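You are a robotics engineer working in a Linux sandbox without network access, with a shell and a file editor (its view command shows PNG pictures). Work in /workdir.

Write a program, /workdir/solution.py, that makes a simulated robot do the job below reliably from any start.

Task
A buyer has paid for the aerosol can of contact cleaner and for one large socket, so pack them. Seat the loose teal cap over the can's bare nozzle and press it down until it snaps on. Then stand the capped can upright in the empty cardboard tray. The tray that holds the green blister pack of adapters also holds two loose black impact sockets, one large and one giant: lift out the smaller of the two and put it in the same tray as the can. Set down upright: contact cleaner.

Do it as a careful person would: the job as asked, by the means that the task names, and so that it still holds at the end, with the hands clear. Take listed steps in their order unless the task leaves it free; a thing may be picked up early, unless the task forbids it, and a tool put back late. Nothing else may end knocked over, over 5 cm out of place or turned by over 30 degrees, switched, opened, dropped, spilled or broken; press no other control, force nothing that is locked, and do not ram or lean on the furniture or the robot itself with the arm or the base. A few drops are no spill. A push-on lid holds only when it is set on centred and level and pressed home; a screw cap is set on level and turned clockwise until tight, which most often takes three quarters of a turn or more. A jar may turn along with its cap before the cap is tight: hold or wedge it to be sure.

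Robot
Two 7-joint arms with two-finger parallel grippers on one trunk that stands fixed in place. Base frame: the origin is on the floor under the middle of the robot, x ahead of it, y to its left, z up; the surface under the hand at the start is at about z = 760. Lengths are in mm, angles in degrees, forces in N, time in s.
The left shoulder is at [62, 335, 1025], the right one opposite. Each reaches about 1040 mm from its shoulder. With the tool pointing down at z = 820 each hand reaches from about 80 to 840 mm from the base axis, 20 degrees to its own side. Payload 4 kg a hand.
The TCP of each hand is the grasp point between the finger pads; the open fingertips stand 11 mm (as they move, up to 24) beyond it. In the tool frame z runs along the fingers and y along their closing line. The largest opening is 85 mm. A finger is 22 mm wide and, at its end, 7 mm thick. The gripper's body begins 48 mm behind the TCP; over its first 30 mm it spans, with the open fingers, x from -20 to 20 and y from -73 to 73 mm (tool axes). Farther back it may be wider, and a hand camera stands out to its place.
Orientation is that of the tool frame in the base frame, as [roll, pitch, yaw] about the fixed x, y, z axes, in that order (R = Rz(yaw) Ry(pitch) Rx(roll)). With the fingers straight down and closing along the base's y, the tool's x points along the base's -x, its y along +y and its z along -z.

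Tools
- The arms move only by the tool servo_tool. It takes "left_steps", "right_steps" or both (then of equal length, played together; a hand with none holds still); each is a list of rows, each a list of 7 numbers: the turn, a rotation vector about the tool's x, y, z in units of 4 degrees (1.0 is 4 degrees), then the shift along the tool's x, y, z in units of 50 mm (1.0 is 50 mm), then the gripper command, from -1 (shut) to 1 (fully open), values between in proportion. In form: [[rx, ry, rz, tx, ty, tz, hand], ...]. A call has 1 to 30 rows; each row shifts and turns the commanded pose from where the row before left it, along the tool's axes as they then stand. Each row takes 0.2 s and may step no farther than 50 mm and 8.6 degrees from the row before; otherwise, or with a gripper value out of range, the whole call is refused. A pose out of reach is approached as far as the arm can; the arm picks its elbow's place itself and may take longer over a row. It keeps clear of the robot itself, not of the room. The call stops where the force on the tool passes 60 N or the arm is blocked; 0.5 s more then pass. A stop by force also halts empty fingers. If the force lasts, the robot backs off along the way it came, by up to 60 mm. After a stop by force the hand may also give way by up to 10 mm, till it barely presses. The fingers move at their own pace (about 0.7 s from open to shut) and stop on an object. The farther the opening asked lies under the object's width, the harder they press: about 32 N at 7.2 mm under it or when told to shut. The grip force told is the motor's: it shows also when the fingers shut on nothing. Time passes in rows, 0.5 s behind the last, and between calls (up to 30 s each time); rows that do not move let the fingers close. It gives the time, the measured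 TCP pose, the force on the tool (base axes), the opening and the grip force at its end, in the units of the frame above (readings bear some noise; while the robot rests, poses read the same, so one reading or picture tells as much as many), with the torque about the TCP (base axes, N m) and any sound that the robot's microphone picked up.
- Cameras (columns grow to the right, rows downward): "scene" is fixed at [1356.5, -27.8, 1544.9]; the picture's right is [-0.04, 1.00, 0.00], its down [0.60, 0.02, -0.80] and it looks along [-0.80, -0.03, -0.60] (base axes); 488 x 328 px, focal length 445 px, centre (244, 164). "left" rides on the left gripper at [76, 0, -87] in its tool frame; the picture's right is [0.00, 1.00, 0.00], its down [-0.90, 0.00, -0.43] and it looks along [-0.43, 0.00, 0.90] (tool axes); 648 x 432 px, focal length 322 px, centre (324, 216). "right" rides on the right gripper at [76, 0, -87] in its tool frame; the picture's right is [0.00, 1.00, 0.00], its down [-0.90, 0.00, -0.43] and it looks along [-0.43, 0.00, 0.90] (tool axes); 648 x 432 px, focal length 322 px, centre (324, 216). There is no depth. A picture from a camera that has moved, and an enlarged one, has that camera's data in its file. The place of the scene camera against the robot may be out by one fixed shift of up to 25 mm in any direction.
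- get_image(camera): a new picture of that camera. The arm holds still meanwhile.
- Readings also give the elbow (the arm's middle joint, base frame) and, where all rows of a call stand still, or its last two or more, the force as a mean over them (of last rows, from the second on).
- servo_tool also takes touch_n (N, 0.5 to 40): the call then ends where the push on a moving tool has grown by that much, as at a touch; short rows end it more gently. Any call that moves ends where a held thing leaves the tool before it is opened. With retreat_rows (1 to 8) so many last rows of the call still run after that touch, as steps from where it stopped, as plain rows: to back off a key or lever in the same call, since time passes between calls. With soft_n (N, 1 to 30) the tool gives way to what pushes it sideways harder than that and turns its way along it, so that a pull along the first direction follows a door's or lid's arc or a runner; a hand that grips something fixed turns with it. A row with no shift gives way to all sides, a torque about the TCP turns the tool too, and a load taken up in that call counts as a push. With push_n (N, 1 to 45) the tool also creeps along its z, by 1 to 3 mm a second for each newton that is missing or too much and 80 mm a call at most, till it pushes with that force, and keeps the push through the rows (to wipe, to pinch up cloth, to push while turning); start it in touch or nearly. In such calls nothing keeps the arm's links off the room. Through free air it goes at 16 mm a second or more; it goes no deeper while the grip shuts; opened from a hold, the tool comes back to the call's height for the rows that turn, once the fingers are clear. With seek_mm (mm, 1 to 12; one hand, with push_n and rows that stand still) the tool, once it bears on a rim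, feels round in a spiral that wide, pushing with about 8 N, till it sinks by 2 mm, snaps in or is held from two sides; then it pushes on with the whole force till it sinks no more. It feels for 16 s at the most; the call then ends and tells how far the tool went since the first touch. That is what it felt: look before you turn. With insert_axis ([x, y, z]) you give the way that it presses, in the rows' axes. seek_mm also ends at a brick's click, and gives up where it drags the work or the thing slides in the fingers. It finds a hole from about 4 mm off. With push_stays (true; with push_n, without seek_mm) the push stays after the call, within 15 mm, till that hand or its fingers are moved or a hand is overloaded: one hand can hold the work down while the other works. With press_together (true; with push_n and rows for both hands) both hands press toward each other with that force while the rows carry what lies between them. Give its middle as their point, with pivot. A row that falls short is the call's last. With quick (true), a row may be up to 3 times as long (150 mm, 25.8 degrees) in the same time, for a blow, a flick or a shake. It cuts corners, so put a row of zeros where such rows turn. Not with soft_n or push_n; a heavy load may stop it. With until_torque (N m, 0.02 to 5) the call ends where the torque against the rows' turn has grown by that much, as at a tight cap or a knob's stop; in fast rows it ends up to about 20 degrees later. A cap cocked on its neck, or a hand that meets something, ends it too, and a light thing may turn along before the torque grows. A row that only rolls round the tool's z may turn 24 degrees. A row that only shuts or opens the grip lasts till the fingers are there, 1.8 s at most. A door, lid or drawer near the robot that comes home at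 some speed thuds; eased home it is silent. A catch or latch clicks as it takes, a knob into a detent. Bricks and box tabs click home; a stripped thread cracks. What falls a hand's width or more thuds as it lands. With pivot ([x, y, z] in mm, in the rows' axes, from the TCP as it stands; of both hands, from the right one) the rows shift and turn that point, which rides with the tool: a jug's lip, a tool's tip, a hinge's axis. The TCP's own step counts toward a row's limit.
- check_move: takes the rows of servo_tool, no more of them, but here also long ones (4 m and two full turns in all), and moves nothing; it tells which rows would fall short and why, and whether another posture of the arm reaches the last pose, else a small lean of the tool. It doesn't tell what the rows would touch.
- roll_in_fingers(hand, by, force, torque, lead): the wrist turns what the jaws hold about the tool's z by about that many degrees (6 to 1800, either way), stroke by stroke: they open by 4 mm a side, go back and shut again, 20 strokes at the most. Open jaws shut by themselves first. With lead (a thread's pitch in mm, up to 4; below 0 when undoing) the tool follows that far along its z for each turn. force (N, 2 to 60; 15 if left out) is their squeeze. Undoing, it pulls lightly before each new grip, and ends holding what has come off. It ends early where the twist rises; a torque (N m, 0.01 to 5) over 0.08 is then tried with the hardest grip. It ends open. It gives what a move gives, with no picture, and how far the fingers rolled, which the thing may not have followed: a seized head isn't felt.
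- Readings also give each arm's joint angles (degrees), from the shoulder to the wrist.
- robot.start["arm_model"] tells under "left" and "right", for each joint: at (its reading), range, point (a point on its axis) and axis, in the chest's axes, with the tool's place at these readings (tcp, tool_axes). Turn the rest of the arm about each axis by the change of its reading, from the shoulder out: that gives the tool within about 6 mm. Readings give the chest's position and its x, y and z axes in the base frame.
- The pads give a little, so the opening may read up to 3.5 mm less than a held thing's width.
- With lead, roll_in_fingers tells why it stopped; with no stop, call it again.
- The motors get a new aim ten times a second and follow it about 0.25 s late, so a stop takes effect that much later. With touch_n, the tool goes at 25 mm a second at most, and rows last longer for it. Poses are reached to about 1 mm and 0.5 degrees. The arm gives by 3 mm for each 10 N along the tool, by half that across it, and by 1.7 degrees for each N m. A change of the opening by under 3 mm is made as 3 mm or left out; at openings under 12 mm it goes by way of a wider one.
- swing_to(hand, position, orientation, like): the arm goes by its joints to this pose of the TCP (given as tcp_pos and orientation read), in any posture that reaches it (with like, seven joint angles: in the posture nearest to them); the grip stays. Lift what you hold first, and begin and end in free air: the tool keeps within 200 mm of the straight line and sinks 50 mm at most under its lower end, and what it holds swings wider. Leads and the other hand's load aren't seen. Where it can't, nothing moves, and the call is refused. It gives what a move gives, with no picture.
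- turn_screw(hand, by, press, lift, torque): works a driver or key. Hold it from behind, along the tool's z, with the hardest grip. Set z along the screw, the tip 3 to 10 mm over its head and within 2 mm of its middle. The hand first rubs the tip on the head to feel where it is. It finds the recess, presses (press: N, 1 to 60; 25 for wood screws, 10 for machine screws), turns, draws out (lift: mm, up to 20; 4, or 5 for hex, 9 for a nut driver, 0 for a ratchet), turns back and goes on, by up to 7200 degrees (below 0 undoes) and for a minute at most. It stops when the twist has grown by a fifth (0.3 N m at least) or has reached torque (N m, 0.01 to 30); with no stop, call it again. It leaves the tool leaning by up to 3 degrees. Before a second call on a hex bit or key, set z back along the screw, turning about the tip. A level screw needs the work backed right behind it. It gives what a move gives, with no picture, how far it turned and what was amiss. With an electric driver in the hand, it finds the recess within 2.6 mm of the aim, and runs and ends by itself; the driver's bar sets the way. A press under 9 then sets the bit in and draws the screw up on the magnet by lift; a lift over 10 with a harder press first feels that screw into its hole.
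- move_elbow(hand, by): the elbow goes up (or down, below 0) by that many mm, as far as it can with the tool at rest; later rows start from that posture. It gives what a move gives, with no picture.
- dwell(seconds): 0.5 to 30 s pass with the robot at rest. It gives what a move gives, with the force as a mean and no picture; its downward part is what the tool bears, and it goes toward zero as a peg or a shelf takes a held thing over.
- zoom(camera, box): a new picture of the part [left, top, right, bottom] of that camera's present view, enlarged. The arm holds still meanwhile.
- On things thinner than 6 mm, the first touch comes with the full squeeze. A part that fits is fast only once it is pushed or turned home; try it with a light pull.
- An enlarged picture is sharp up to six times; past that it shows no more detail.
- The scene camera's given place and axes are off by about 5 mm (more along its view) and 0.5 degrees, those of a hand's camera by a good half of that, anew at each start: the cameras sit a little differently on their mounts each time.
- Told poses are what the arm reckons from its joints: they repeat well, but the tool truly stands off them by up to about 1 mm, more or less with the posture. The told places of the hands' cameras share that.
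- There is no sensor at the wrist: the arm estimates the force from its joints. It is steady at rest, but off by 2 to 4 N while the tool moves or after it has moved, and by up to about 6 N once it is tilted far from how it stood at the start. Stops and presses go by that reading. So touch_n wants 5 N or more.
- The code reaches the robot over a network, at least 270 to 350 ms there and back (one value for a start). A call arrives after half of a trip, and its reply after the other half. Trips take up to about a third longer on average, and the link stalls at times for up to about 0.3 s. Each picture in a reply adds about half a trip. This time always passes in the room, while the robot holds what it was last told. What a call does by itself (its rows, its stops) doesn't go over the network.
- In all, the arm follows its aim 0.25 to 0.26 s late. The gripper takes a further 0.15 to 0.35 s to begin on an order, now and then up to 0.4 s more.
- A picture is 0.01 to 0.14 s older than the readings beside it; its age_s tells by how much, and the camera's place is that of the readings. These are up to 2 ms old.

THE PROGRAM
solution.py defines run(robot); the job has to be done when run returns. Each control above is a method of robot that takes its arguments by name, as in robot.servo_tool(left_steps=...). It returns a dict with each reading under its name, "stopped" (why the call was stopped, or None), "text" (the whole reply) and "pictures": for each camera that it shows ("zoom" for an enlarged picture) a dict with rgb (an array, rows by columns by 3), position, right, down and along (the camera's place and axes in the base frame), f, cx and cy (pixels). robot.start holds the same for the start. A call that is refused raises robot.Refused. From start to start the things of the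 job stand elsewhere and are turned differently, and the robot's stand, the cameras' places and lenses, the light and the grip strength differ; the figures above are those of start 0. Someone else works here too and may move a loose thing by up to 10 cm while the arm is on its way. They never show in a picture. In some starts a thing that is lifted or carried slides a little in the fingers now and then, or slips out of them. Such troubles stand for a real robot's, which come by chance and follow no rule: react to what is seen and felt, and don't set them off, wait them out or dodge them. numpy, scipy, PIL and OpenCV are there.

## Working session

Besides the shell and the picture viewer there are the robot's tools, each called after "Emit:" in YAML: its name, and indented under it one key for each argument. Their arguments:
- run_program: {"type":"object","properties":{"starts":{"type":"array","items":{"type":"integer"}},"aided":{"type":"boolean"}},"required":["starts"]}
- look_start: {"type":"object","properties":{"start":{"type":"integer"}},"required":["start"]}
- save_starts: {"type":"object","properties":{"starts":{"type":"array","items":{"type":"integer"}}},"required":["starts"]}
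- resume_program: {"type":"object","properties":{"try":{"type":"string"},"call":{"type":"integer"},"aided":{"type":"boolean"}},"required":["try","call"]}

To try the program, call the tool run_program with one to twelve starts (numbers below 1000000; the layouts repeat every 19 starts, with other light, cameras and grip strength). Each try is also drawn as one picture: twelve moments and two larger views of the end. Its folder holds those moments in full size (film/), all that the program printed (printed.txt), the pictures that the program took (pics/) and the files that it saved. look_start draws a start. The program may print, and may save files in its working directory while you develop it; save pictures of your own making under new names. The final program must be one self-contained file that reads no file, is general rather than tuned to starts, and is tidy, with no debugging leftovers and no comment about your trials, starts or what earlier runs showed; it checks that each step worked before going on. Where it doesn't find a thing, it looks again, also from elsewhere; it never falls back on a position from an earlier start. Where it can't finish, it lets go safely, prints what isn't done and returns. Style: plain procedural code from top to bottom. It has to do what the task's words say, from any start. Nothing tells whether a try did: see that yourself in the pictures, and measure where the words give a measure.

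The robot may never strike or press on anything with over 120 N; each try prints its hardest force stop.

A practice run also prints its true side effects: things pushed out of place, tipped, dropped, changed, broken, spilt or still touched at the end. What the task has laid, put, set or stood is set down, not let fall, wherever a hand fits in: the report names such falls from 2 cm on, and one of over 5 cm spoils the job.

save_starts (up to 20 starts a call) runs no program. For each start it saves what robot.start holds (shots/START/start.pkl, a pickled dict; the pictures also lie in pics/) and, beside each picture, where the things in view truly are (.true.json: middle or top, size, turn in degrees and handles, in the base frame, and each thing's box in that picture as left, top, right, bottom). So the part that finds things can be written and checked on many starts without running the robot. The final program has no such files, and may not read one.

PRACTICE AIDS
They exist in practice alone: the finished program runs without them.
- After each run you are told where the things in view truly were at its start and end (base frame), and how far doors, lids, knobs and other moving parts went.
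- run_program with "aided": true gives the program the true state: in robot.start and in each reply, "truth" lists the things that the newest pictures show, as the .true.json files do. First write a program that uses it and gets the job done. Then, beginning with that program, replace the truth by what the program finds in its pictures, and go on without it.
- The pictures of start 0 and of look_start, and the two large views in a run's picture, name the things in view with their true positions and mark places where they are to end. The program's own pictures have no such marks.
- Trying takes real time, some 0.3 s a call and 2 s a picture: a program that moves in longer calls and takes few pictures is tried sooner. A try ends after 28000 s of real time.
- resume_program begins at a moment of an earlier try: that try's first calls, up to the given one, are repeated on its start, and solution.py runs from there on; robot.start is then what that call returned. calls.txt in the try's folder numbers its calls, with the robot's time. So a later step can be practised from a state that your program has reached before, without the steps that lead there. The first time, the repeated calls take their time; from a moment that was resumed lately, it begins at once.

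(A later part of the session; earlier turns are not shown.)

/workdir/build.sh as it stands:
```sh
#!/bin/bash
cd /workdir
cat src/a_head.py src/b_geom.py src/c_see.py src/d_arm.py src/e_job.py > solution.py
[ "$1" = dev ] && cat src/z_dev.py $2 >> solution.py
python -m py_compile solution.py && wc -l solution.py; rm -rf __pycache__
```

```bash
cd /workdir && head -c 28000 src/e_job.py
```

```text
# ---------------------------------------------------------------- capping the can

def cap_on_bench(pic, near=None):
    return find_cap(pic, TABLE)


def cap_on_can(pic, near=None):
    cap = find_cap(pic, TABLE + SEAT_HEIGHT)
    in_tray = cap is not None and state["tray"] is not None and outside_tray(state["tray"], cap) < 0
    return find_cap(pic, TRAY_FLOOR + SEAT_HEIGHT) if in_tray else cap


def cap_anywhere(pic, near=None):
    cap = cap_on_can(pic)
    if cap is None:
        cap = find_fallen_cap(pic) if "cap" in state["handled"] else cap_on_bench(pic)
    return cap


def cap_in_hand(pic, shape, offset):
    """The cap's pose in the right hand, given its offset from the TCP when it was gripped."""
    yaw = attitude("right")[0]
    pose = find_close_cap(pic, shape, np.r_[tcp("right") + turn(yaw) @ offset, yaw, 0])
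    if pose is None:
        check_held("right")
        raise Missed("the held thing isn't seen in the fingers")
    return pose


def line_up_cap(offset, can):
    """Brings the held cap level over the nozzle; returns how far its middle is above the TCP."""
    for _ in range(6):
        yaw = heading("right", can)
        rise("right")
        move("right", at_height(can, TRAVEL_HEIGHT + 10) - 62 * unit(yaw), yaw, 0, step=25)
        pic = take("right")
        cap = cap_in_hand(pic, SQUEEZED_CAP_SHAPE, offset)
        valve = find_valve(pic, can)
        if valve is None or apart(valve, can) > 20:
            can = find_bare_can(take("left")) if valve is None else valve
            if can is None:
                break
            continue
        pitch = cap[4] if abs(cap[4]) > 7 else 0.0
        lever = turn(yaw, -pitch) @ turn(yaw).T @ (cap[:3] - tcp("right"))
        move("right", at_height(valve, TABLE + CAN_HEIGHT + 12 + CAP_HEIGHT / 2) - lever, yaw, pitch, step=20)
        can = find_bare_can(take("left"))
        if can is None or apart(can, valve) < 20:
            return lever[2]
    raise Missed("the can isn't where it was seen")


def press_cap_home(above_tcp):
    """Seats the held cap with a light touch, then grips harder and presses."""
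    seated = TABLE + SEAT_HEIGHT + CAP_HEIGHT / 2 - above_tcp
    if not feel_down("right", seated - 16, 7) or tcp("right")[2] > seated + 12:
        raise Missed("the cap doesn't sit down on the can")
    state["home"]["right"] = None
    grip("right", 55)
    feel_down("right", tcp("right")[2] - 25, 26, step=2)
    grip("right", OPEN)


def press_with_fingertips(cap):
    """Presses on the middle of a cap that sits loose on the can."""
    top = cap[2] + CAP_HEIGHT / 2
    grip("right", 14)
    move("right", at_height(cap, top + 45), heading("right", cap), 0)
    feel_down("right", top + 5, 30, step=2)
    move("right", at_height(cap, top + 60))


def cap_the_can():
    """Tells whether the cap has snapped on."""
    cap, pic = sight("right", cap_anywhere, must_find("right", "the cap", cap_anywhere))
    if "cap" not in state["handled"]:
        state["nearest x"] = cap[0]
    if cap[2] > TABLE + SEAT_HEIGHT:
        press_with_fingertips(cap)
        return state["snapped"]
    can = find_bare_can(take("left"))
    if can is None:
        can = must_find("right", "the can", find_bare_can)
    if cap[4]:
        right_up(CAP, cap_anywhere, cap, can)
        return False
    pick_from_above("right", CAP, cap_on_bench, cap, pic, 0, can)
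    press_cap_home(line_up_cap(np.array([0, 0, cap[2] - tcp("right")[2]]), can))
    return state["snapped"]


# ---------------------------------------------------------------- standing the can in the tray

def capped_can(pic, near=None):
    can = cap_on_can(pic)
    return find_fallen_can(pic) if can is None else can


def empty_tray(pic):
    return find_tray(pic, (750, -300), 300, range(-90, 90, 15), 0.93)


def tray_now():
    """The tray as the watching left hand sees it, or as last seen while the right arm hides it."""
    pic, last = take("left"), state["tray"]
    tray, support = fit_outline(pic, "card", TRAY_SHAPE, last, [0, 1, 3], (8, 6))
    if support < 0.55:
        tray = find_tray(pic, last, 132, last[3] + np.array([-15, 0, 15]), 0.55, max(0.5, support + 0.15))
    if tray is not None and abs(tray[3] - last[3]) < 35:
        state["tray"] = tray
    return state["tray"]


def place_for_can(tray):
    """The middle of the tray's half that lies away from the right shoulder."""
    along = unit(tray[3])
    return tray[:3] + 55 * np.sign(along @ (tray[:3] - SHOULDER["right"])) * along


def side_yaw(place):
    """A yaw for holding the can from the side that leaves the wrist room to draw back."""
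    ahead = heading("right", place)
    for yaw in ahead + np.arange(0, 95, 5):
        drawn_back = at_height(place, TABLE + 90) - 80 * tool_axes(yaw, SIDE_TILT)[:, 2]
        if wrist_reach("right", drawn_back, yaw, SIDE_TILT) > 310:
            break
    return yaw


def pick_up_can(can):
    """Grips the capped can round its body; returns the cap's offset from the TCP."""
    yaw = side_yaw(can)
    position = at_height(can, can[2] - 63) - 3 * unit(yaw)
    ready = position - 80 * tool_axes(yaw, SIDE_TILT)[:, 2]
    swing("right", at_height(ready, SWING_HEIGHT), yaw, SIDE_TILT)
    move("right", ready)
    found = find_close_cap(take("right"), CAP_AND_BAND_SHAPE, np.r_[can[:3], yaw, 0])
    if found is None or np.any(np.abs(turn(yaw).T @ (found - can)[:3]) > [15, 7, 15]):
        raise Missed("the can isn't where it was seen")
    move("right", position, step=20)
    close_on("right", CAN)
    return turn(yaw).T @ (can[:3] - tcp("right"))


def carry_can(offset):
    """Takes the can just over the rim to its place, watching how it hangs, and sets it down.

    A can that slides in the fingers is set down early, so that it can be gripped afresh. Its foot
    may have dragged, so the hand first goes back a little the way it came.
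    """
    cap = cap_in_hand(take("right"), CAP_AND_BAND_SHAPE, offset)
    bias = cap[:3] - tcp("right") - turn(attitude("right")[0]) @ offset
    tray, hand = tray_now(), tcp("right")
    for stage in range(40):
        before, hand, (yaw, tilt) = hand, tcp("right"), attitude("right")
        lever = cap[:3] - bias - hand
        depth, slide = CAN["foot"] - lever[2], offset[2] - lever[2]
        aim = place_for_can(tray) - lever
        way, outside = apart(aim, hand), outside_tray(tray, hand)
        within = outside < -CAN_RADIUS - 15
        if slide > 25 and (within or outside > CAN_RADIUS + 10):
            move("right", hand + at_height(before - hand, 0) * 18 / max(apart(before, hand), 45))
            set_down("right", (TRAY_FLOOR if within else TABLE) + depth, 8)
            raise Missed("the can slid in the fingers")
        if stage > 0 and way < 12:
            set_down("right", TRAY_FLOOR + depth, 10)
            return
        height = (TRAY_FLOOR + 25 if within else TRAY_RIM + 15) + depth
        if hand[2] < height - 6:
            move("right", at_height(hand, height), step=20)
        else:
            share = 1 if within else min(1, max(45, outside - CAN_RADIUS - 15) / way)
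            upright = SIDE_TILT if abs(cap[4]) < 7 and abs(tilt - SIDE_TILT) < 3 else tilt + cap[4]
            move("right", at_height(hand + share * (aim - hand), height),
                 yaw + share * (side_yaw(aim) - yaw), np.clip(upright, 40, 85), step=30)
            tray = tray_now()
        cap = cap_in_hand(take("right"), CAP_AND_BAND_SHAPE, offset)
    raise Missed("the can doesn't get to the tray")


def pack_the_can():
    """Tells whether the can has been set down upright at its place in the tray."""
    if state["tray"] is None:
        state["tray"] = must_find("right", "the empty tray", empty_tray)
    can, _ = sight("right", capped_can, must_find("right", "the capped can", capped_can))
    if can[4]:
        right_up(CAN, capped_can, can)
        return False
    carry_can(pick_up_can(can))
    place = at_height(tcp("right"), can[2])
    withdraw("right")
    state["can"], _ = overhead("right", cap_on_can, place)
    return apart(state["can"], place_for_can(tray_now())) < 40


# ---------------------------------------------------------------- fetching the socket

def any_socket(pic, near, reach, ground):
    socket = find_socket(pic, near, reach, ground)
    if socket is None and "socket" in state["handled"]:
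        socket = find_fallen_socket(pic, near, reach, ground)
    return socket


def socket_by_pack(pic, near=None):
    if near is not None:
        return any_socket(pic, near, 110, "card")
    pack = find_pack(pic)
    return None if pack is None else any_socket(pic, pack, 240, "card")


def socket_passed_over(pic, near=None):
    """The socket on the bench on the right hand's side, or in the can's tray."""
    socket = any_socket(pic, *((np.array([560, -330]), 420) if near is None else (near, 110)), "bench")
    if socket is None:
        socket = any_socket(pic, state["tray"], 190, "card")
        if socket is not None and (outside_tray(state["tray"], socket) > 0 or apart(socket, state["can"]) < 50):
            return None
    return socket


def free_if_hemmed_in(hand, socket, pic, ground):
    """Where the fingers can't get round the socket, their shut tips draw it out to where there is room."""
    if socket[4] or len(blocked_yaws(socket)) < 2:
        return
    state["blocked"].clear()
    spots = disc_around(socket, 45, 5, socket[2])
    way = spots[room_on(pic, ground, spots, placed(SOCKET_SHAPE * 1.25, socket)).argmax()] - socket[:3]
    yaw = heading(hand, socket) + wrap(4 * (socket[3] - heading(hand, socket))) / 4
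    tilt = least_tilt(hand, socket, 45)
    on_top = socket[:3] + [0, 0, SOCKET["foot"]] - 24 * tool_axes(yaw, tilt)[:, 2]
    grip(hand, 0)
    travel(hand, at_height(on_top, TRAVEL_HEIGHT), yaw, tilt)
    move(hand, on_top + [0, 0, 20])
    feel_down(hand, on_top[2] - 15, 8)
    feel_to(hand, tcp(hand) + way, 20)
    rise(hand)
    raise Missed("the socket was hemmed in")


def handover_spot():
    """Bare bench that both hands reach, as far from its edge as may be."""
    pic = look_from("right", LOOKOUTS["right"][0])
    spots = lattice(state["nearest x"] + np.arange(-15, 400, 5), np.arange(-400, 100, 5), [TABLE])
    spots = spots[apart(spots, SHOULDER["left"]) < 735]
    room = room_on(pic, "bench", spots)
    best = np.argmax(np.minimum(room, 65) + 0.15 * spots[:, 0])
    if room[best] < 45:
        raise Stuck("there is no bare bench to pass the socket over")
    return spots[best]


def socket_to_bench():
    """The left hand lifts the socket out and sets it down where the right one can take it."""
    if state["spot"] is None:
        state["spot"] = handover_spot()
    travel("right", *PARK_POSE)
    socket, pic = sight("left", socket_by_pack, must_find("left", "the large socket", socket_by_pack))
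    state["lifted out"] = False
    free_if_hemmed_in("left", socket, pic, "brown")
    pick_from_above("left", SOCKET, socket_by_pack, socket, pic, 10)
    hold = tcp("left")[2] - TRAY_FLOOR
    move("left", at_height(tcp("left"), CLUTTER_TOP + 35 + hold), step=25)
    check_held("left")
    state["lifted out"] = True
    move("left", at_height(state["spot"], CLUTTER_TOP - 12 + hold), heading("left", state["spot"]), 10)
    check_held("left")
    set_down("left", TABLE + hold, 25)
    withdraw("left")


def place_for_socket(tray, can, hold, tilt):
    """The TCP's place in the tray, near the robot, that keeps the gripper well clear of the can."""
    spots = placed(lattice(np.arange(-80, 81, 20), np.arange(-40, 41, 20), [0]), tray)
    spots[:, 2] = TRAY_FLOOR + hold

    def merit(spot):
        yaw = heading("right", spot)
        room = min(room_beside_can(can, spot, yaw, tilt), apart(spot, can) - 63, 35)
        too_far = max(wrist_reach("right", spot + [0, 0, 70], yaw, tilt) - WRIST_REACH, 0)
        return room - 5 * too_far - 0.05 * apart(spot, SHOULDER["right"]) - 0.02 * apart(spot, tray)

    return max(spots, key=merit)


def socket_to_tray(socket):
    """Tells whether the right hand has set the socket down in the tray."""
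    socket, pic = sight("right", socket_passed_over, socket)
    within = outside_tray(tray_now(), socket) < 0
    free_if_hemmed_in("right", socket, pic, "card" if within else "bench")
    if socket[4] and state["rightings left"]:
        state["rightings left"] -= 1
        right_up(SOCKET, socket_passed_over, socket, state["can"])
        return False
    aim = place_for_socket(state["tray"], state["can"], 43, 25)
    tilt = max(least_tilt("right", aim), least_tilt("right", socket, 30))
    pick_from_above("right", SOCKET, socket_passed_over, socket, pic, tilt, state["can"])
    aim = place_for_socket(tray_now(), state["can"], tcp("right")[2] - socket[2] + SOCKET["foot"], tilt)
    carry("right", aim, heading("right", aim), 20 if within else TRAY_RIM + 18 - TRAY_FLOOR, state["can"])
    withdraw("right")
    socket, _ = overhead("right", socket_passed_over, at_height(aim, TRAY_FLOOR + SOCKET["foot"]))
    return not (socket[4] and state["rightings left"]) and outside_tray(state["tray"], socket) < -25


def pack_the_socket():
    """Once it is out of its tray, the socket is sought on the right hand's side first."""
    if state["lifted out"]:
        travel("left", *WATCH_POSE)
        socket = search("right", socket_passed_over)
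        if socket is not None:
            return socket_to_tray(socket)
    socket_to_bench()
    return False


def check_the_tray():
    """A last look from above that the capped can still stands in the tray."""
    can, _ = sight("right", cap_on_can, state["can"])
    return outside_tray(tray_now(), can) < -25


# ---------------------------------------------------------------- the job

def persist(step):
    """Runs a step until it has worked, each time with clear hands and from a fresh look."""
    for _ in range(TRIES):
        try:
            let_go("left")
            let_go("right")
            if step():
                return
        except Missed as miss:
            print("Trying again:", miss)
    raise Stuck("it didn't work in %d tries" % TRIES)


def begin(robot):
    state.update({"robot": robot, "reading": robot.start, "cast": {}, "mount known": set(),
                  "mount": {"left": np.zeros(2), "right": np.zeros(2)}, "grip": {"left": OPEN, "right": OPEN},
                  "home": {"left": None, "right": None}, "handled": set(), "blocked": [], "false sightings": [],
                  "vain searches": 0, "snapped": False, "nearest x": None, "tray": None, "can": None,
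                  "spot": None, "lifted out": False, "laid": None, "rightings left": 14})


def run(robot):
    begin(robot)
    steps = [("snap the cap on", cap_the_can), ("stand the can in the tray", pack_the_can),
             ("put the socket in the tray", pack_the_socket), ("check the tray", check_the_tray)]
    try:
        swing("right", at_height(LOOKOUTS["right"][0], LOOKOUT_HEIGHT), 0, LOOK_TILT)
        swing("left", *WATCH_POSE)
        take("left")
        while steps:
            persist(steps[0][1])
            steps.pop(0)
        print("Done: the capped can and the large socket stand in the tray.")
    except (Stuck, Missed, robot.Refused) as trouble:
        for hand in SHOULDER:
            try:
                let_go(hand)
            except (Missed, robot.Refused):
                print("The %s hand couldn't be cleared." % hand)
        print("Stopped: %s. Not done: %s." % (trouble, "; ".join(name for name, _ in steps)))
```

```bash
cd /workdir && ./build.sh dev && cat src/z_dev.py && cat dev/ev.sh && cat dev/f1.py
```

```text
1284 solution.py


# ================= development hooks (not part of the final program)
import pickle, builtins, functools, sys, time
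LOG = open('log.txt', 'w')
def log(*a): builtins.print(*a, file=LOG, flush=True)
def print(*a): builtins.print(*a); log('PRINT', *a)
_T = {}; _n = [0]
_K = {'lid': 'lid', 'contact cleaner can': 'can', 'large impact socket': 'sock', 'sold tray': 'tray'}
def _r(v):
    if isinstance(v, dict): return v.get('name') or 'pic%s' % v.get('n')
    if isinstance(v, (tuple, list)): return [_r(x) for x in v]
    if isinstance(v, np.ndarray): return np.round(v, 1).tolist() if v.size < 10 else 'arr'
    if isinstance(v, float): return round(float(v), 1)
    return getattr(v, '__name__', v)
def _truth(reply):
    for t in reply.get('truth') or []:
        n = _K.get(t['name'])
        if n:
            c = np.array(t.get('centre', t.get('top')))
            if n not in _T or np.abs(c - _T[n]['c']).max() > 1.5 or t.get('tilt') != _T[n].get('tilt'):
                if n != 'tray' or n not in _T or np.abs(c - _T[n]['c'])[:2].max() > 1.5: log('        truth', n, c, 'tilt', t.get('tilt'), 'yaw', t['yaw'])
            _T[n] = dict(t, c=c)
_call = call
def call(control, **k):
    r = _call(control, **k)
    h = k.get('hand') or ('left' if 'left_steps' in k else 'right')
    log('    t%.1f' % r['clock'], h[0], r[h + '_tcp_pos'], _r(attitude(h)), 'F', r[h + '_wrist_force'], 'gap', r[h + '_finger_gap'], r[h + '_grasp_force'],
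        'J', np.round(r[h + '_joint angles']).astype(int).tolist(), 'el', int(r[h + '_elbow'][2]), (r['stopped'] or '')[30:90], r.get('heard', ''))
    _truth(r)
    return r
_add = add_layers
def add_layers(pic, hand, position, axes, gap):
    _n[0] += 1; pic['n'] = _n[0]
    raw = {k: pic[k] for k in ('rgb', 'position', 'right', 'down', 'along', 'f', 'cx', 'cy')}
    out = _add(pic, hand, position, axes, gap)
    pickle.dump(dict(pic=raw, cam=hand, cast=state['cast'][hand], T=dict(_T), r={k: v for k, v in state['reading'].items() if k not in ('pictures', 'truth')}), open('p%03d_%s.pkl' % (_n[0], hand), 'wb'))
    return out
def _trace(name):
    f = globals()[name]
    @functools.wraps(f)
    def g(*a, **k):
        t0 = time.process_time(); out = f(*a, **k); log('  ', name, _r(a), '->', _r(out), '%.1fs' % (time.process_time() - t0)); return out
    globals()[name] = g
for _name in ['find_cap', 'find_close_cap', 'slide_clear', 'find_bare_can', 'find_valve', 'find_tray', 'find_pack', 'find_socket', 'roomiest_yaw', 'handover_spot', 'place_for_socket', 'side_yaw', 'find_fallen_cap', 'find_fallen_can', 'find_fallen_socket', 'tip_over', 'carry', 'least_tilt']:
    if _name in globals(): _trace(_name)
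_run = run
def run(robot):
    _truth(robot.start)
    _run(robot)
    log('mount', state['mount'], 'clock', state['reading']['clock'])

#!/bin/bash
# events of runs: prints, stops and sounds
for d in "$@"; do echo "== $d"; grep -n "PRINT\|left the tool\|thud\|blocked\|Traceback\|passed\|^mount" $d/log.txt | sed -e 's/\.0\b//g' -e 's/, / /g' -e 's/J \[[^]]*\]//' -e 's/; the commanded pose is now the//' -e 's/  */ /g' | cut -c1-170; done
# forced falls
FORCE = {('cap','right'):1.0, ('socket','left'):0.7, ('socket','right'):0.7}
_F = {}
_close = close_on
def close_on(hand, kind):
    _close(hand, kind); _F['kind'] = kind['name']
_play = play
def play(hand, rows, **o):
    rng = _F.setdefault('rng', np.random.default_rng(int(abs(state['robot'].start['left_tcp_pos'][0]) * 10) + 1))
    key = (_F.get('kind'), hand)
    if state['home'][hand] is not None and key in FORCE and key not in _F and not o and len(rows) > 2 and np.hypot(*(axes_of(hand) @ np.sum(rows, 0)[3:6])[:2]) * 50 > 60:
        _F[key] = 1
        if rng.random() < FORCE[key]:
            k = len(rows) - 3 if hand == 'left' else int(rng.integers(0, max(len(rows) - 2, 1)))
            g = state['grip'][hand] / 42.5 - 1
            call(state['robot'].servo_tool, **{hand + '_steps': [[float(v) for v in r] + [g if i < k else 1.0] for i, r in enumerate(rows[:30])]})
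            log('FORCED', key, k, len(rows)); state['home'][hand] = None; state['grip'][hand] = OPEN
            raise Missed('forced fall of ' + key[0])
    return _play(hand, rows, **o)
```

Emit:
run_program:
  starts: [45,46,47,48,49,50,51,52]
  aided: true

```text
start 45: the program ran to its end; ended at 222 s after 126 calls; force stops 0; side effects: none; picture: runs/026_start45/film.png
truly, at the start (base frame, mm): contact cleaner can middle [571.0, -400.0, 841.0], turned 74.0 degrees; sold tray top [850.0, -310.0, 764.0], turned -90.0 degrees; large impact socket middle [687.0, 275.0, 792.0], turned -52.0 degrees; lid middle [560.0, -300.0, 783.0], turned -90.0 degrees; impact socket middle [530.0, 36.0, 794.0], turned -34.0 degrees; socket middle [518.0, 111.0, 794.0], turned -21.0 degrees; impact socket middle [620.0, 55.0, 796.0], turned -4.0 degrees; socket middle [587.0, 130.0, 796.0], turned -86.0 degrees; sliding t-bar middle [654.0, 184.0, 838.0], turned 175.0 degrees; impact socket middle [647.0, 116.0, 795.0], turned -17.0 degrees; sliding head middle [667.0, 183.0, 838.0], slid to 0.0 (shut -171.0, open 197.0); heavy socket tray middle [651.0, 68.0, 790.0], turned -90.0 degrees; impact socket middle [713.0, 24.0, 794.0], turned -57.0 degrees; drive adapter middle [737.0, 151.0, 827.0], turned -6.0 degrees
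truly, at the end (base frame, mm): contact cleaner can middle [905.0, -313.0, 844.0], turned 46.0 degrees; large impact socket middle [687.0, 275.0, 792.0], turned -52.0 degrees; sliding t-bar middle [654.0, 184.0, 838.0], turned 175.0 degrees; sliding head middle [667.0, 183.0, 838.0], slid to 0.0 (shut -171.0, open 197.0); socket middle [587.0, 130.0, 796.0], turned -86.0 degrees; socket middle [518.0, 111.0, 794.0], turned -21.0 degrees; impact socket middle [647.0, 116.0, 795.0], turned -17.0 degrees; impact socket middle [620.0, 55.0, 796.0], turned -4.0 degrees; drive adapter middle [737.0, 151.0, 827.0], turned -6.0 degrees; impact socket middle [530.0, 36.0, 794.0], turned -34.0 degrees; impact socket middle [698.0, 136.0, 790.0], turned -59.0 degrees; giant impact socket middle [611.0, 314.0, 806.0], turned -122.0 degrees; heavy socket tray middle [651.0, 68.0, 790.0], turned -90.0 degrees; impact socket middle [737.0, 86.0, 794.0], turned -26.0 degrees; extension bar middle [694.0, 172.0, 774.0], turned 178.0 degrees; impact socket middle [713.0, 24.0, 794.0], turned -57.0 degrees
truly, parts that move: sliding head slides from -171 (shut) to 197 (open) mm: 0 at the start, 0 to 0 on the way, 0 at the end; pliers handle turns from 0 (shut) to 32 (open) degrees: 13 at the start, 13 to 13 on the way, 13 at the end
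Trying again: the can slid in the fingers
Trying again: the large socket isn't to be seen
Trying again: the large socket isn't to be seen
Stopped: the large socket isn't to be seen. Not done: put the socket in the tray; check the tray.

start 46: the program ran to its end; ended at 205 s after 116 calls; force stops 0; side effects: none; picture: runs/026_start46/film.png
truly, at the start (base frame, mm): contact cleaner can middle [529.0, -243.0, 841.0], turned 87.0 degrees; sold tray top [750.0, -360.0, 764.0], turned -90.0 degrees; large impact socket middle [587.0, 225.0, 792.0], turned -52.0 degrees; lid middle [460.0, -350.0, 783.0], turned -90.0 degrees; impact socket middle [430.0, -14.0, 794.0], turned -34.0 degrees; sliding t-bar middle [554.0, 134.0, 838.0], turned 175.0 degrees; impact socket middle [520.0, 5.0, 796.0], turned -4.0 degrees; sliding head middle [567.0, 133.0, 838.0], slid to 0.0 (shut -171.0, open 197.0); socket middle [418.0, 61.0, 794.0], turned -21.0 degrees; socket middle [487.0, 80.0, 796.0], turned -86.0 degrees; impact socket middle [547.0, 66.0, 795.0], turned -17.0 degrees; drive adapter middle [637.0, 101.0, 827.0], turned -6.0 degrees; impact socket middle [613.0, -26.0, 794.0], turned -57.0 degrees; heavy socket tray middle [551.0, 18.0, 790.0], turned -90.0 degrees; impact socket middle [598.0, 86.0, 790.0], turned -59.0 degrees; impact socket middle [637.0, 36.0, 794.0], turned -26.0 degrees
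truly, at the end (base frame, mm): contact cleaner can middle [801.0, -356.0, 844.0], turned 27.0 degrees; sold tray top [750.0, -360.0, 764.0], turned -90.0 degrees; large impact socket middle [668.0, -398.0, 792.0], turned -116.0 degrees; lid middle [801.0, -356.0, 916.0], turned -145.0 degrees; sold tray middle [750.0, -360.0, 787.0], turned -90.0 degrees; sliding head middle [567.0, 133.0, 838.0], slid to 0.0 (shut -171.0, open 197.0); sliding t-bar middle [554.0, 134.0, 838.0], turned 175.0 degrees; drive adapter middle [637.0, 101.0, 827.0], turned -6.0 degrees; drive adapter middle [676.0, 113.0, 810.0], turned -77.0 degrees; deep socket middle [879.0, -177.0, 791.0], turned 7.0 degrees; impact socket middle [547.0, 66.0, 795.0], turned -17.0 degrees; impact socket middle [598.0, 86.0, 790.0], turned -59.0 degrees; socket middle [824.0, -162.0, 780.0], turned 3.0 degrees; impact socket middle [637.0, 36.0, 794.0], turned -26.0 degrees; impact socket middle [679.0, 74.0, 789.0], turned -77.0 degrees; socket middle [487.0, 80.0, 796.0], turned -86.0 degrees
truly, parts that move: sliding head slides from -171 (shut) to 197 (open) mm: 0 at the start, 0 to 0 on the way, 0 at the end
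Done: the capped can and the large socket stand in the tray.

start 47: the program ran to its end; ended at 231 s after 123 calls; force stops 0; side effects: none; picture: runs/026_start47/film.png
truly, at the start (base frame, mm): contact cleaner can middle [527.0, -155.0, 841.0], turned 84.0 degrees; sold tray top [800.0, -260.0, 764.0], turned -90.0 degrees; large impact socket middle [637.0, 325.0, 792.0], turned -52.0 degrees; impact socket middle [570.0, 105.0, 796.0], turned -4.0 degrees; impact socket middle [480.0, 86.0, 794.0], turned -34.0 degrees; sliding t-bar middle [604.0, 234.0, 838.0], turned 175.0 degrees; sliding head middle [617.0, 233.0, 838.0], slid to 0.0 (shut -171.0, open 197.0); socket middle [537.0, 180.0, 796.0], turned -86.0 degrees; impact socket middle [597.0, 166.0, 795.0], turned -17.0 degrees; socket middle [468.0, 161.0, 794.0], turned -21.0 degrees; impact socket middle [663.0, 74.0, 794.0], turned -57.0 degrees; drive adapter middle [687.0, 201.0, 827.0], turned -6.0 degrees; heavy socket tray middle [601.0, 118.0, 790.0], turned -90.0 degrees; impact socket middle [687.0, 136.0, 794.0], turned -26.0 degrees; impact socket middle [648.0, 186.0, 790.0], turned -59.0 degrees; lid middle [510.0, -250.0, 783.0], turned -90.0 degrees
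truly, at the end (base frame, mm): contact cleaner can middle [859.0, -263.0, 844.0], turned 29.0 degrees; sold tray top [800.0, -260.0, 764.0], turned -90.0 degrees; large impact socket middle [722.0, -220.0, 792.0], turned 89.0 degrees; lid middle [859.0, -263.0, 916.0], turned 111.0 degrees; sold tray middle [800.0, -260.0, 787.0], turned -90.0 degrees; sliding head middle [617.0, 233.0, 838.0], slid to 0.0 (shut -171.0, open 197.0); sliding t-bar middle [604.0, 234.0, 838.0], turned 175.0 degrees; drive adapter middle [687.0, 201.0, 827.0], turned -6.0 degrees; impact socket middle [570.0, 105.0, 796.0], turned -4.0 degrees; impact socket middle [597.0, 166.0, 795.0], turned -17.0 degrees; impact socket middle [663.0, 74.0, 794.0], turned -57.0 degrees; socket middle [537.0, 180.0, 796.0], turned -86.0 degrees; deep socket middle [929.0, -77.0, 791.0], turned 7.0 degrees; impact socket middle [687.0, 136.0, 794.0], turned -26.0 degrees; socket middle [874.0, -62.0, 780.0], turned 3.0 degrees; impact socket middle [648.0, 186.0, 790.0], turned -59.0 degrees
truly, parts that move: sliding head slides from -171 (shut) to 197 (open) mm: 0 at the start, 0 to 0 on the way, 0 at the end
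Done: the capped can and the large socket stand in the tray.

start 48: the program ran to its end; ended at 216 s after 118 calls; force stops 0; side effects: none; picture: runs/026_start48/film.png
truly, at the start (base frame, mm): contact cleaner can middle [701.0, -176.0, 841.0], turned -89.0 degrees; sold tray top [750.0, -360.0, 764.0], turned -90.0 degrees; large impact socket middle [587.0, 225.0, 792.0], turned -52.0 degrees; lid middle [460.0, -350.0, 783.0], turned -90.0 degrees; sliding t-bar middle [554.0, 134.0, 838.0], turned 175.0 degrees; sliding head middle [567.0, 133.0, 838.0], slid to 0.0 (shut -171.0, open 197.0); socket middle [487.0, 80.0, 796.0], turned -86.0 degrees; socket middle [418.0, 61.0, 794.0], turned -21.0 degrees; impact socket middle [520.0, 5.0, 796.0], turned -4.0 degrees; impact socket middle [430.0, -14.0, 794.0], turned -34.0 degrees; impact socket middle [547.0, 66.0, 795.0], turned -17.0 degrees; drive adapter middle [637.0, 101.0, 827.0], turned -6.0 degrees; impact socket middle [598.0, 86.0, 790.0], turned -59.0 degrees; heavy socket tray middle [551.0, 18.0, 790.0], turned -90.0 degrees; impact socket middle [613.0, -26.0, 794.0], turned -57.0 degrees; impact socket middle [637.0, 36.0, 794.0], turned -26.0 degrees
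truly, at the end (base frame, mm): contact cleaner can middle [804.0, -364.0, 844.0], turned -120.0 degrees; sold tray top [750.0, -360.0, 764.0], turned -90.0 degrees; large impact socket middle [672.0, -401.0, 792.0], turned -122.0 degrees; lid middle [804.0, -364.0, 916.0], turned -108.0 degrees; sold tray middle [750.0, -360.0, 787.0], turned -90.0 degrees; sliding head middle [567.0, 133.0, 838.0], slid to 0.0 (shut -171.0, open 197.0); sliding t-bar middle [554.0, 134.0, 838.0], turned 175.0 degrees; drive adapter middle [637.0, 101.0, 827.0], turned -6.0 degrees; drive adapter middle [676.0, 113.0, 810.0], turned -77.0 degrees; impact socket middle [547.0, 66.0, 795.0], turned -17.0 degrees; impact socket middle [598.0, 86.0, 790.0], turned -59.0 degrees; impact socket middle [637.0, 36.0, 794.0], turned -26.0 degrees; deep socket middle [879.0, -177.0, 791.0], turned 7.0 degrees; socket middle [824.0, -162.0, 780.0], turned 3.0 degrees; impact socket middle [679.0, 74.0, 789.0], turned -77.0 degrees; socket middle [487.0, 80.0, 796.0], turned -86.0 degrees
truly, parts that move: sliding head slides from -171 (shut) to 197 (open) mm: 0 at the start, 0 to 0 on the way, 0 at the end
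Done: the capped can and the large socket stand in the tray.

start 49: the program ran to its end; ended at 215 s after 122 calls; force stops 0; side effects: none; picture: runs/026_start49/film.png
truly, at the start (base frame, mm): contact cleaner can middle [629.0, -74.0, 841.0], turned 106.0 degrees; sold tray top [850.0, -260.0, 764.0], turned -90.0 degrees; large impact socket middle [687.0, 325.0, 792.0], turned -52.0 degrees; socket middle [518.0, 161.0, 794.0], turned -21.0 degrees; impact socket middle [530.0, 86.0, 794.0], turned -34.0 degrees; socket middle [587.0, 180.0, 796.0], turned -86.0 degrees; impact socket middle [620.0, 105.0, 796.0], turned -4.0 degrees; sliding t-bar middle [654.0, 234.0, 838.0], turned 175.0 degrees; sliding head middle [667.0, 233.0, 838.0], slid to 0.0 (shut -171.0, open 197.0); impact socket middle [647.0, 166.0, 795.0], turned -17.0 degrees; heavy socket tray middle [651.0, 118.0, 790.0], turned -90.0 degrees; impact socket middle [698.0, 186.0, 790.0], turned -59.0 degrees; drive adapter middle [737.0, 201.0, 827.0], turned -6.0 degrees; lid middle [560.0, -250.0, 783.0], turned -90.0 degrees; giant impact socket middle [611.0, 364.0, 806.0], turned -122.0 degrees; impact socket middle [713.0, 74.0, 794.0], turned -57.0 degrees
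truly, at the end (base frame, mm): contact cleaner can middle [905.0, -259.0, 844.0], turned 62.0 degrees; sold tray top [850.0, -260.0, 764.0], turned -90.0 degrees; large impact socket middle [770.0, -219.0, 792.0], turned 85.0 degrees; lid middle [905.0, -259.0, 916.0], turned -120.0 degrees; sold tray middle [850.0, -260.0, 787.0], turned -90.0 degrees; sliding t-bar middle [654.0, 234.0, 838.0], turned 175.0 degrees; sliding head middle [667.0, 233.0, 838.0], slid to 0.0 (shut -171.0, open 197.0); impact socket middle [620.0, 105.0, 796.0], turned -4.0 degrees; socket middle [587.0, 180.0, 796.0], turned -86.0 degrees; impact socket middle [647.0, 166.0, 795.0], turned -17.0 degrees; impact socket middle [530.0, 86.0, 794.0], turned -34.0 degrees; drive adapter middle [737.0, 201.0, 827.0], turned -6.0 degrees; socket middle [518.0, 161.0, 794.0], turned -21.0 degrees; impact socket middle [713.0, 74.0, 794.0], turned -57.0 degrees; deep socket middle [979.0, -77.0, 791.0], turned 7.0 degrees; socket middle [924.0, -62.0, 780.0], turned 3.0 degrees
truly, parts that move: sliding head slides from -171 (shut) to 197 (open) mm: 0 at the start, 0 to 0 on the way, 0 at the end
Done: the capped can and the large socket stand in the tray.

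start 50: the program ran to its end; ended at 217 s after 121 calls; force stops 0; side effects: none; picture: runs/026_start50/film.png
truly, at the start (base frame, mm): contact cleaner can middle [658.0, -130.0, 841.0], turned 12.0 degrees; sold tray top [800.0, -310.0, 764.0], turned -90.0 degrees; large impact socket middle [637.0, 275.0, 792.0], turned -52.0 degrees; sliding t-bar middle [604.0, 184.0, 838.0], turned 175.0 degrees; sliding head middle [617.0, 183.0, 838.0], slid to 0.0 (shut -171.0, open 197.0); impact socket middle [570.0, 55.0, 796.0], turned -4.0 degrees; impact socket middle [480.0, 36.0, 794.0], turned -34.0 degrees; socket middle [537.0, 130.0, 796.0], turned -86.0 degrees; impact socket middle [597.0, 116.0, 795.0], turned -17.0 degrees; socket middle [468.0, 111.0, 794.0], turned -21.0 degrees; drive adapter middle [687.0, 151.0, 827.0], turned -6.0 degrees; impact socket middle [663.0, 24.0, 794.0], turned -57.0 degrees; heavy socket tray middle [601.0, 68.0, 790.0], turned -90.0 degrees; impact socket middle [648.0, 136.0, 790.0], turned -59.0 degrees; impact socket middle [687.0, 86.0, 794.0], turned -26.0 degrees; lid middle [510.0, -300.0, 783.0], turned -90.0 degrees
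truly, at the end (base frame, mm): contact cleaner can middle [858.0, -316.0, 844.0], turned -32.0 degrees; sold tray top [800.0, -310.0, 764.0], turned -90.0 degrees; large impact socket middle [723.0, -271.0, 792.0], turned -109.0 degrees; lid middle [858.0, -316.0, 916.0], turned -119.0 degrees; sold tray middle [800.0, -310.0, 787.0], turned -90.0 degrees; sliding head middle [617.0, 183.0, 838.0], slid to 0.0 (shut -171.0, open 197.0); sliding t-bar middle [604.0, 184.0, 838.0], turned 175.0 degrees; drive adapter middle [687.0, 151.0, 827.0], turned -6.0 degrees; impact socket middle [597.0, 116.0, 795.0], turned -17.0 degrees; impact socket middle [570.0, 55.0, 796.0], turned -4.0 degrees; socket middle [537.0, 130.0, 796.0], turned -86.0 degrees; impact socket middle [648.0, 136.0, 790.0], turned -59.0 degrees; impact socket middle [687.0, 86.0, 794.0], turned -26.0 degrees; deep socket middle [929.0, -127.0, 791.0], turned 7.0 degrees; impact socket middle [663.0, 24.0, 794.0], turned -57.0 degrees; socket middle [874.0, -112.0, 780.0], turned 3.0 degrees
truly, parts that move: sliding head slides from -171 (shut) to 197 (open) mm: 0 at the start, 0 to 0 on the way, 0 at the end
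Done: the capped can and the large socket stand in the tray.

start 51: the program ran to its end; ended at 630 s after 336 calls; force stops 0; side effects: none; picture: runs/026_start51/film.png
truly, at the start (base frame, mm): contact cleaner can middle [410.0, -85.0, 841.0], turned -79.0 degrees; sold tray top [750.0, -260.0, 764.0], turned -90.0 degrees; large impact socket middle [587.0, 325.0, 792.0], turned -52.0 degrees; sliding t-bar middle [554.0, 234.0, 838.0], turned 175.0 degrees; sliding head middle [567.0, 233.0, 838.0], slid to 0.0 (shut -171.0, open 197.0); socket middle [418.0, 161.0, 794.0], turned -21.0 degrees; impact socket middle [430.0, 86.0, 794.0], turned -34.0 degrees; socket middle [487.0, 180.0, 796.0], turned -86.0 degrees; impact socket middle [520.0, 105.0, 796.0], turned -4.0 degrees; impact socket middle [547.0, 166.0, 795.0], turned -17.0 degrees; lid middle [460.0, -250.0, 783.0], turned -90.0 degrees; drive adapter middle [637.0, 201.0, 827.0], turned -6.0 degrees; heavy socket tray middle [551.0, 118.0, 790.0], turned -90.0 degrees; impact socket middle [598.0, 186.0, 790.0], turned -59.0 degrees; impact socket middle [613.0, 74.0, 794.0], turned -57.0 degrees; impact socket middle [637.0, 136.0, 794.0], turned -26.0 degrees
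truly, at the end (base frame, mm): contact cleaner can middle [804.0, -256.0, 844.0], turned -149.0 degrees; sold tray top [750.0, -260.0, 764.0], turned -90.0 degrees; large impact socket middle [669.0, -218.0, 792.0], turned -24.0 degrees; lid middle [804.0, -256.0, 916.0], turned -135.0 degrees; sold tray middle [750.0, -260.0, 787.0], turned -90.0 degrees; sliding head middle [567.0, 233.0, 838.0], slid to 0.0 (shut -171.0, open 197.0); sliding t-bar middle [554.0, 234.0, 838.0], turned 175.0 degrees; impact socket middle [613.0, 74.0, 794.0], turned -57.0 degrees; impact socket middle [637.0, 136.0, 794.0], turned -26.0 degrees; impact socket middle [520.0, 105.0, 796.0], turned -4.0 degrees; impact socket middle [547.0, 166.0, 795.0], turned -17.0 degrees; deep socket middle [879.0, -77.0, 791.0], turned 7.0 degrees; socket middle [824.0, -62.0, 780.0], turned 3.0 degrees; impact socket middle [598.0, 186.0, 790.0], turned -59.0 degrees; impact socket middle [699.0, 63.0, 794.0], turned -71.0 degrees; impact socket middle [707.0, 130.0, 791.0], turned -55.0 degrees
truly, parts that move: sliding head slides from -171 (shut) to 197 (open) mm: 0 at the start, 0 to 0 on the way, 0 at the end; pliers handle turns from 0 (shut) to 32 (open) degrees: 0.8 at the start, 0.8 to 0.8 on the way, 0.8 at the end
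Trying again: the held thing slipped out
Trying again: the held thing slipped out
Trying again: the held thing slipped out
Trying again: the held thing slipped out
Trying again: the right hand can't reach its aim
Done: the capped can and the large socket stand in the tray.

start 52: the program ran to its end; ended at 262 s after 153 calls; force stops 0; side effects: none; picture: runs/026_start52/film.png
truly, at the start (base frame, mm): contact cleaner can middle [475.0, -216.0, 841.0], turned 101.0 degrees; sold tray top [750.0, -360.0, 764.0], turned -90.0 degrees; large impact socket middle [587.0, 225.0, 792.0], turned -52.0 degrees; impact socket middle [430.0, -14.0, 794.0], turned -34.0 degrees; lid middle [460.0, -350.0, 783.0], turned -90.0 degrees; impact socket middle [520.0, 5.0, 796.0], turned -4.0 degrees; sliding t-bar middle [554.0, 134.0, 838.0], turned 175.0 degrees; sliding head middle [567.0, 133.0, 838.0], slid to 0.0 (shut -171.0, open 197.0); socket middle [418.0, 61.0, 794.0], turned -21.0 degrees; socket middle [487.0, 80.0, 796.0], turned -86.0 degrees; impact socket middle [547.0, 66.0, 795.0], turned -17.0 degrees; drive adapter middle [637.0, 101.0, 827.0], turned -6.0 degrees; impact socket middle [613.0, -26.0, 794.0], turned -57.0 degrees; heavy socket tray middle [551.0, 19.0, 790.0], turned -90.0 degrees; impact socket middle [598.0, 86.0, 790.0], turned -59.0 degrees; impact socket middle [637.0, 36.0, 794.0], turned -26.0 degrees
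truly, at the end (base frame, mm): contact cleaner can middle [802.0, -354.0, 844.0], turned 43.0 degrees; sold tray top [750.0, -360.0, 764.0], turned -90.0 degrees; large impact socket middle [670.0, -395.0, 792.0], turned -125.0 degrees; lid middle [802.0, -354.0, 916.0], turned -76.0 degrees; sold tray middle [750.0, -360.0, 787.0], turned -90.0 degrees; sliding head middle [567.0, 133.0, 838.0], slid to 0.0 (shut -171.0, open 197.0); sliding t-bar middle [554.0, 134.0, 838.0], turned 175.0 degrees; drive adapter middle [637.0, 101.0, 827.0], turned -6.0 degrees; drive adapter middle [676.0, 113.0, 810.0], turned -77.0 degrees; deep socket middle [879.0, -177.0, 791.0], turned 7.0 degrees; socket middle [824.0, -162.0, 780.0], turned 3.0 degrees; impact socket middle [598.0, 86.0, 790.0], turned -59.0 degrees; impact socket middle [547.0, 66.0, 795.0], turned -17.0 degrees; impact socket middle [637.0, 36.0, 794.0], turned -26.0 degrees; flat screwdriver middle [867.0, 186.0, 873.0], turned 3.0 degrees; impact socket middle [679.0, 74.0, 789.0], turned -77.0 degrees
truly, parts that move: sliding head slides from -171 (shut) to 197 (open) mm: 0 at the start, 0 to 0 on the way, 0 at the end
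Trying again: the held thing slipped out
Trying again: the can slid in the fingers
Done: the capped can and the large socket stand in the tray.
```

```bash
cd /workdir && grep -n "find_pack\|find_socket\|PRINT\|mount" runs/026_start45/log.txt | cut -c1-200; ls runs/026_start45/*.pkl | tail -20
```

```text
72:PRINT Trying again: the can slid in the fingers
148:   find_pack ['pic38'] -> None 0.0s
150:   find_pack ['pic39'] -> None 0.0s
152:   find_pack ['pic40'] -> None 0.0s
155:   find_pack ['pic41'] -> None 0.0s
156:PRINT Trying again: the large socket isn't to be seen
159:   find_pack ['pic42'] -> None 0.0s
161:   find_pack ['pic43'] -> None 0.0s
163:   find_pack ['pic44'] -> None 0.0s
166:   find_pack ['pic45'] -> None 0.0s
167:PRINT Trying again: the large socket isn't to be seen
170:   find_pack ['pic46'] -> None 0.0s
172:   find_pack ['pic47'] -> None 0.0s
174:   find_pack ['pic48'] -> None 0.0s
177:   find_pack ['pic49'] -> None 0.0s
178:PRINT Stopped: the large socket isn't to be seen. Not done: put the socket in the tray; check the tray.
179:mount {'left': array([0., 0.]), 'right': array([-0.98680234, -0.62122872])} clock 221.3
runs/026_start45/p030_right.pkl
runs/026_start45/p031_left.pkl
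runs/026_start45/p032_right.pkl
runs/026_start45/p033_left.pkl
runs/026_start45/p034_right.pkl
runs/026_start45/p035_right.pkl
runs/026_start45/p036_left.pkl
runs/026_start45/p037_right.pkl
runs/026_start45/p038_left.pkl
runs/026_start45/p039_left.pkl
runs/026_start45/p040_left.pkl
runs/026_start45/p041_left.pkl
runs/026_start45/p042_left.pkl
runs/026_start45/p043_left.pkl
runs/026_start45/p044_left.pkl
runs/026_start45/p045_left.pkl
runs/026_start45/p046_left.pkl
runs/026_start45/p047_left.pkl
runs/026_start45/p048_left.pkl
runs/026_start45/p049_left.pkl
```

```bash
cd /workdir && dev/ev.sh runs/026_start51 runs/026_start52; cat dev/show.py; cat dev/lg.sh
```

```text
== runs/026_start51
127: t157.7 l [586.6 324.7 902.7] [113.1 9.8] F [0.9 0.2 -0.9] gap 48.3 0.1 el 1348 the held thing left the tool 
129:PRINT Trying again: the held thing slipped out
146: t187.4 l [585.7 322.3 939.6] [112.8 10.1] F [0.3 0.2 0.6] gap 48.3 0.1 el 1356 the held thing left the tool thud
148:PRINT Trying again: the held thing slipped out
164: t215.7 l [605.7 329.7 907] [113.4 9.9] F [0.6 1.2 -1.7] gap 48.3 0 el 1331 the held thing left the tool 
166:PRINT Trying again: the held thing slipped out
187: t251.4 l [674.5 -70.1 835.5] [-33.5 10] F [1.6 0.2 -0.9] gap 48.3 0.1 el 1216 the held thing left the tool thud
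189:PRINT Trying again: the held thing slipped out
400:PRINT Trying again: the right hand can't reach its aim
445:PRINT Done: the capped can and the large socket stand in the tray.
446:mount {'left': array([ 1.44813605 -2.43939501]) 'right': array([ 0.85504964 -2.08586259])} clock 628.6
== runs/026_start52
28: t37.4 r [425.9 -264.7 992.9] [18.2 0.2] F [-0.5 -3.9 -0.9] gap 58.4 0.1 el 1435 the held thing left the tool thud
30:PRINT Trying again: the held thing slipped out
89:PRINT Trying again: the can slid in the fingers
218:PRINT Done: the capped can and the large socket stand in the tray.
219:mount {'left': array([-1.58858504 1.17894462]) 'right': array([-1.63316418 1.81298805])} clock 260.6
import sys,cv2,numpy as np,pickle,os
out=sys.argv[1]; n=int(sys.argv[2]); W=int(os.environ.get('W',648)); H=W*2//3
ims=[]
for f in sys.argv[3:]:
    d=pickle.load(open(f,'rb')); im=np.ascontiguousarray(d['pic']['rgb'][:,:,::-1])
    s=min(W/im.shape[1],H/im.shape[0]); im=cv2.resize(im,None,fx=s,fy=s,interpolation=cv2.INTER_AREA if s<1 else cv2.INTER_CUBIC)
    c=np.zeros((H,W,3),np.uint8); c[:im.shape[0],:im.shape[1]]=im[:H,:W]
    cv2.putText(c,f[-36:],(3,14),0,0.45,(0,255,255),1); ims.append(c)
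while len(ims)%n: ims.append(ims[0]*0)
cv2.imwrite(out,np.vstack([np.hstack(ims[i:i+n]) for i in range(0,len(ims),n)]))
#!/bin/bash
# compact log view: lg.sh run from to
grep -v "truth tray" runs/$1/log.txt | sed -e 's/\.0\b//g' -e 's/, / /g' -e 's/the force on the tool changed by as much as was asked.*the/TOUCH/' -e 's/; the commanded pose is now the//' | sed -n "${2:-1},${3:-9999}p" | cut -c1-190
```

```bash
cd /workdir && W=560 python dev/show.py /tmp/a.png 3 runs/026_start45/p001_left.pkl runs/026_start45/p038_left.pkl runs/026_start45/p039_left.pkl runs/026_start45/p040_left.pkl runs/026_start45/p041_left.pkl runs/026_start45/p037_right.pkl; cat dev/off.py
```

```text
import sys,time,pickle; sys.path.insert(0,'dev')
from util import load,glob,np,cv2,Rot
import types
S=types.ModuleType('S'); exec(''.join(open('src/'+f).read() for f in ['a_head.py','b_geom.py','c_see.py']),S.__dict__)
def get(f):
    d=load(f); h=d['cam']; r=d['r']
    pic=S.add_layers(dict(d['pic']),h,np.array(r[h+'_tcp_pos']),Rot.from_euler('xyz',r[h+'_orientation'],degrees=True).as_matrix(),r[h+'_finger_gap'])
    pic['T']=d['T']; pic['r']=r; pic['f_']=f
    return pic
def tag(d,t,k=0):
    fs=sorted(glob.glob(d+'/s*_'+t+'.pkl')); return get(fs[k]) if fs else None
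def prime(d):
    S.state['cast']={}
    tag(d,'surveyR') or tag(d,'survey'); tag(d,'watch') or tag(d,'sock_put')
def R(a,n=1): return None if a is None else np.round(np.asarray(a,float),n).tolist()
def draw(pic,items,layer=None):
    im=np.ascontiguousarray(pic['rgb'][...,::-1]) if layer is None else cv2.cvtColor((np.nan_to_num(pic[layer],nan=.5)*255).clip(0,255).astype(np.uint8),cv2.COLOR_GRAY2BGR)
    im=im.copy()
    for sh,pose in items:
        if pose is None: continue
        h=cv2.convexHull((S.project(pic,S.placed(sh,pose))*16).round().astype(np.int32)); cv2.polylines(im,[h],True,(0,0,255),1,cv2.LINE_AA,4)
    return im
def mont(ims,n,out='dev/t.png',s=1):
    ims=list(ims)
    while len(ims)%n: ims.append(ims[0]*0)
    cv2.imwrite(out,cv2.resize(np.vstack([np.hstack(ims[i:i+n]) for i in range(0,len(ims),n)]),None,fx=s,fy=s,interpolation=cv2.INTER_AREA))
def getp(f):
    d=pickle.load(open(f,'rb')); h=d['cam']; r=d['r']
    S.state['cast']={h:d['cast']}
    ax=S.Rotation.from_euler('xyz',r[h+'_orientation'],degrees=True).as_matrix()
    return S.add_layers(dict(d['pic']),h,np.array(r[h+'_tcp_pos']),ax,r[h+'_finger_gap']),d
```

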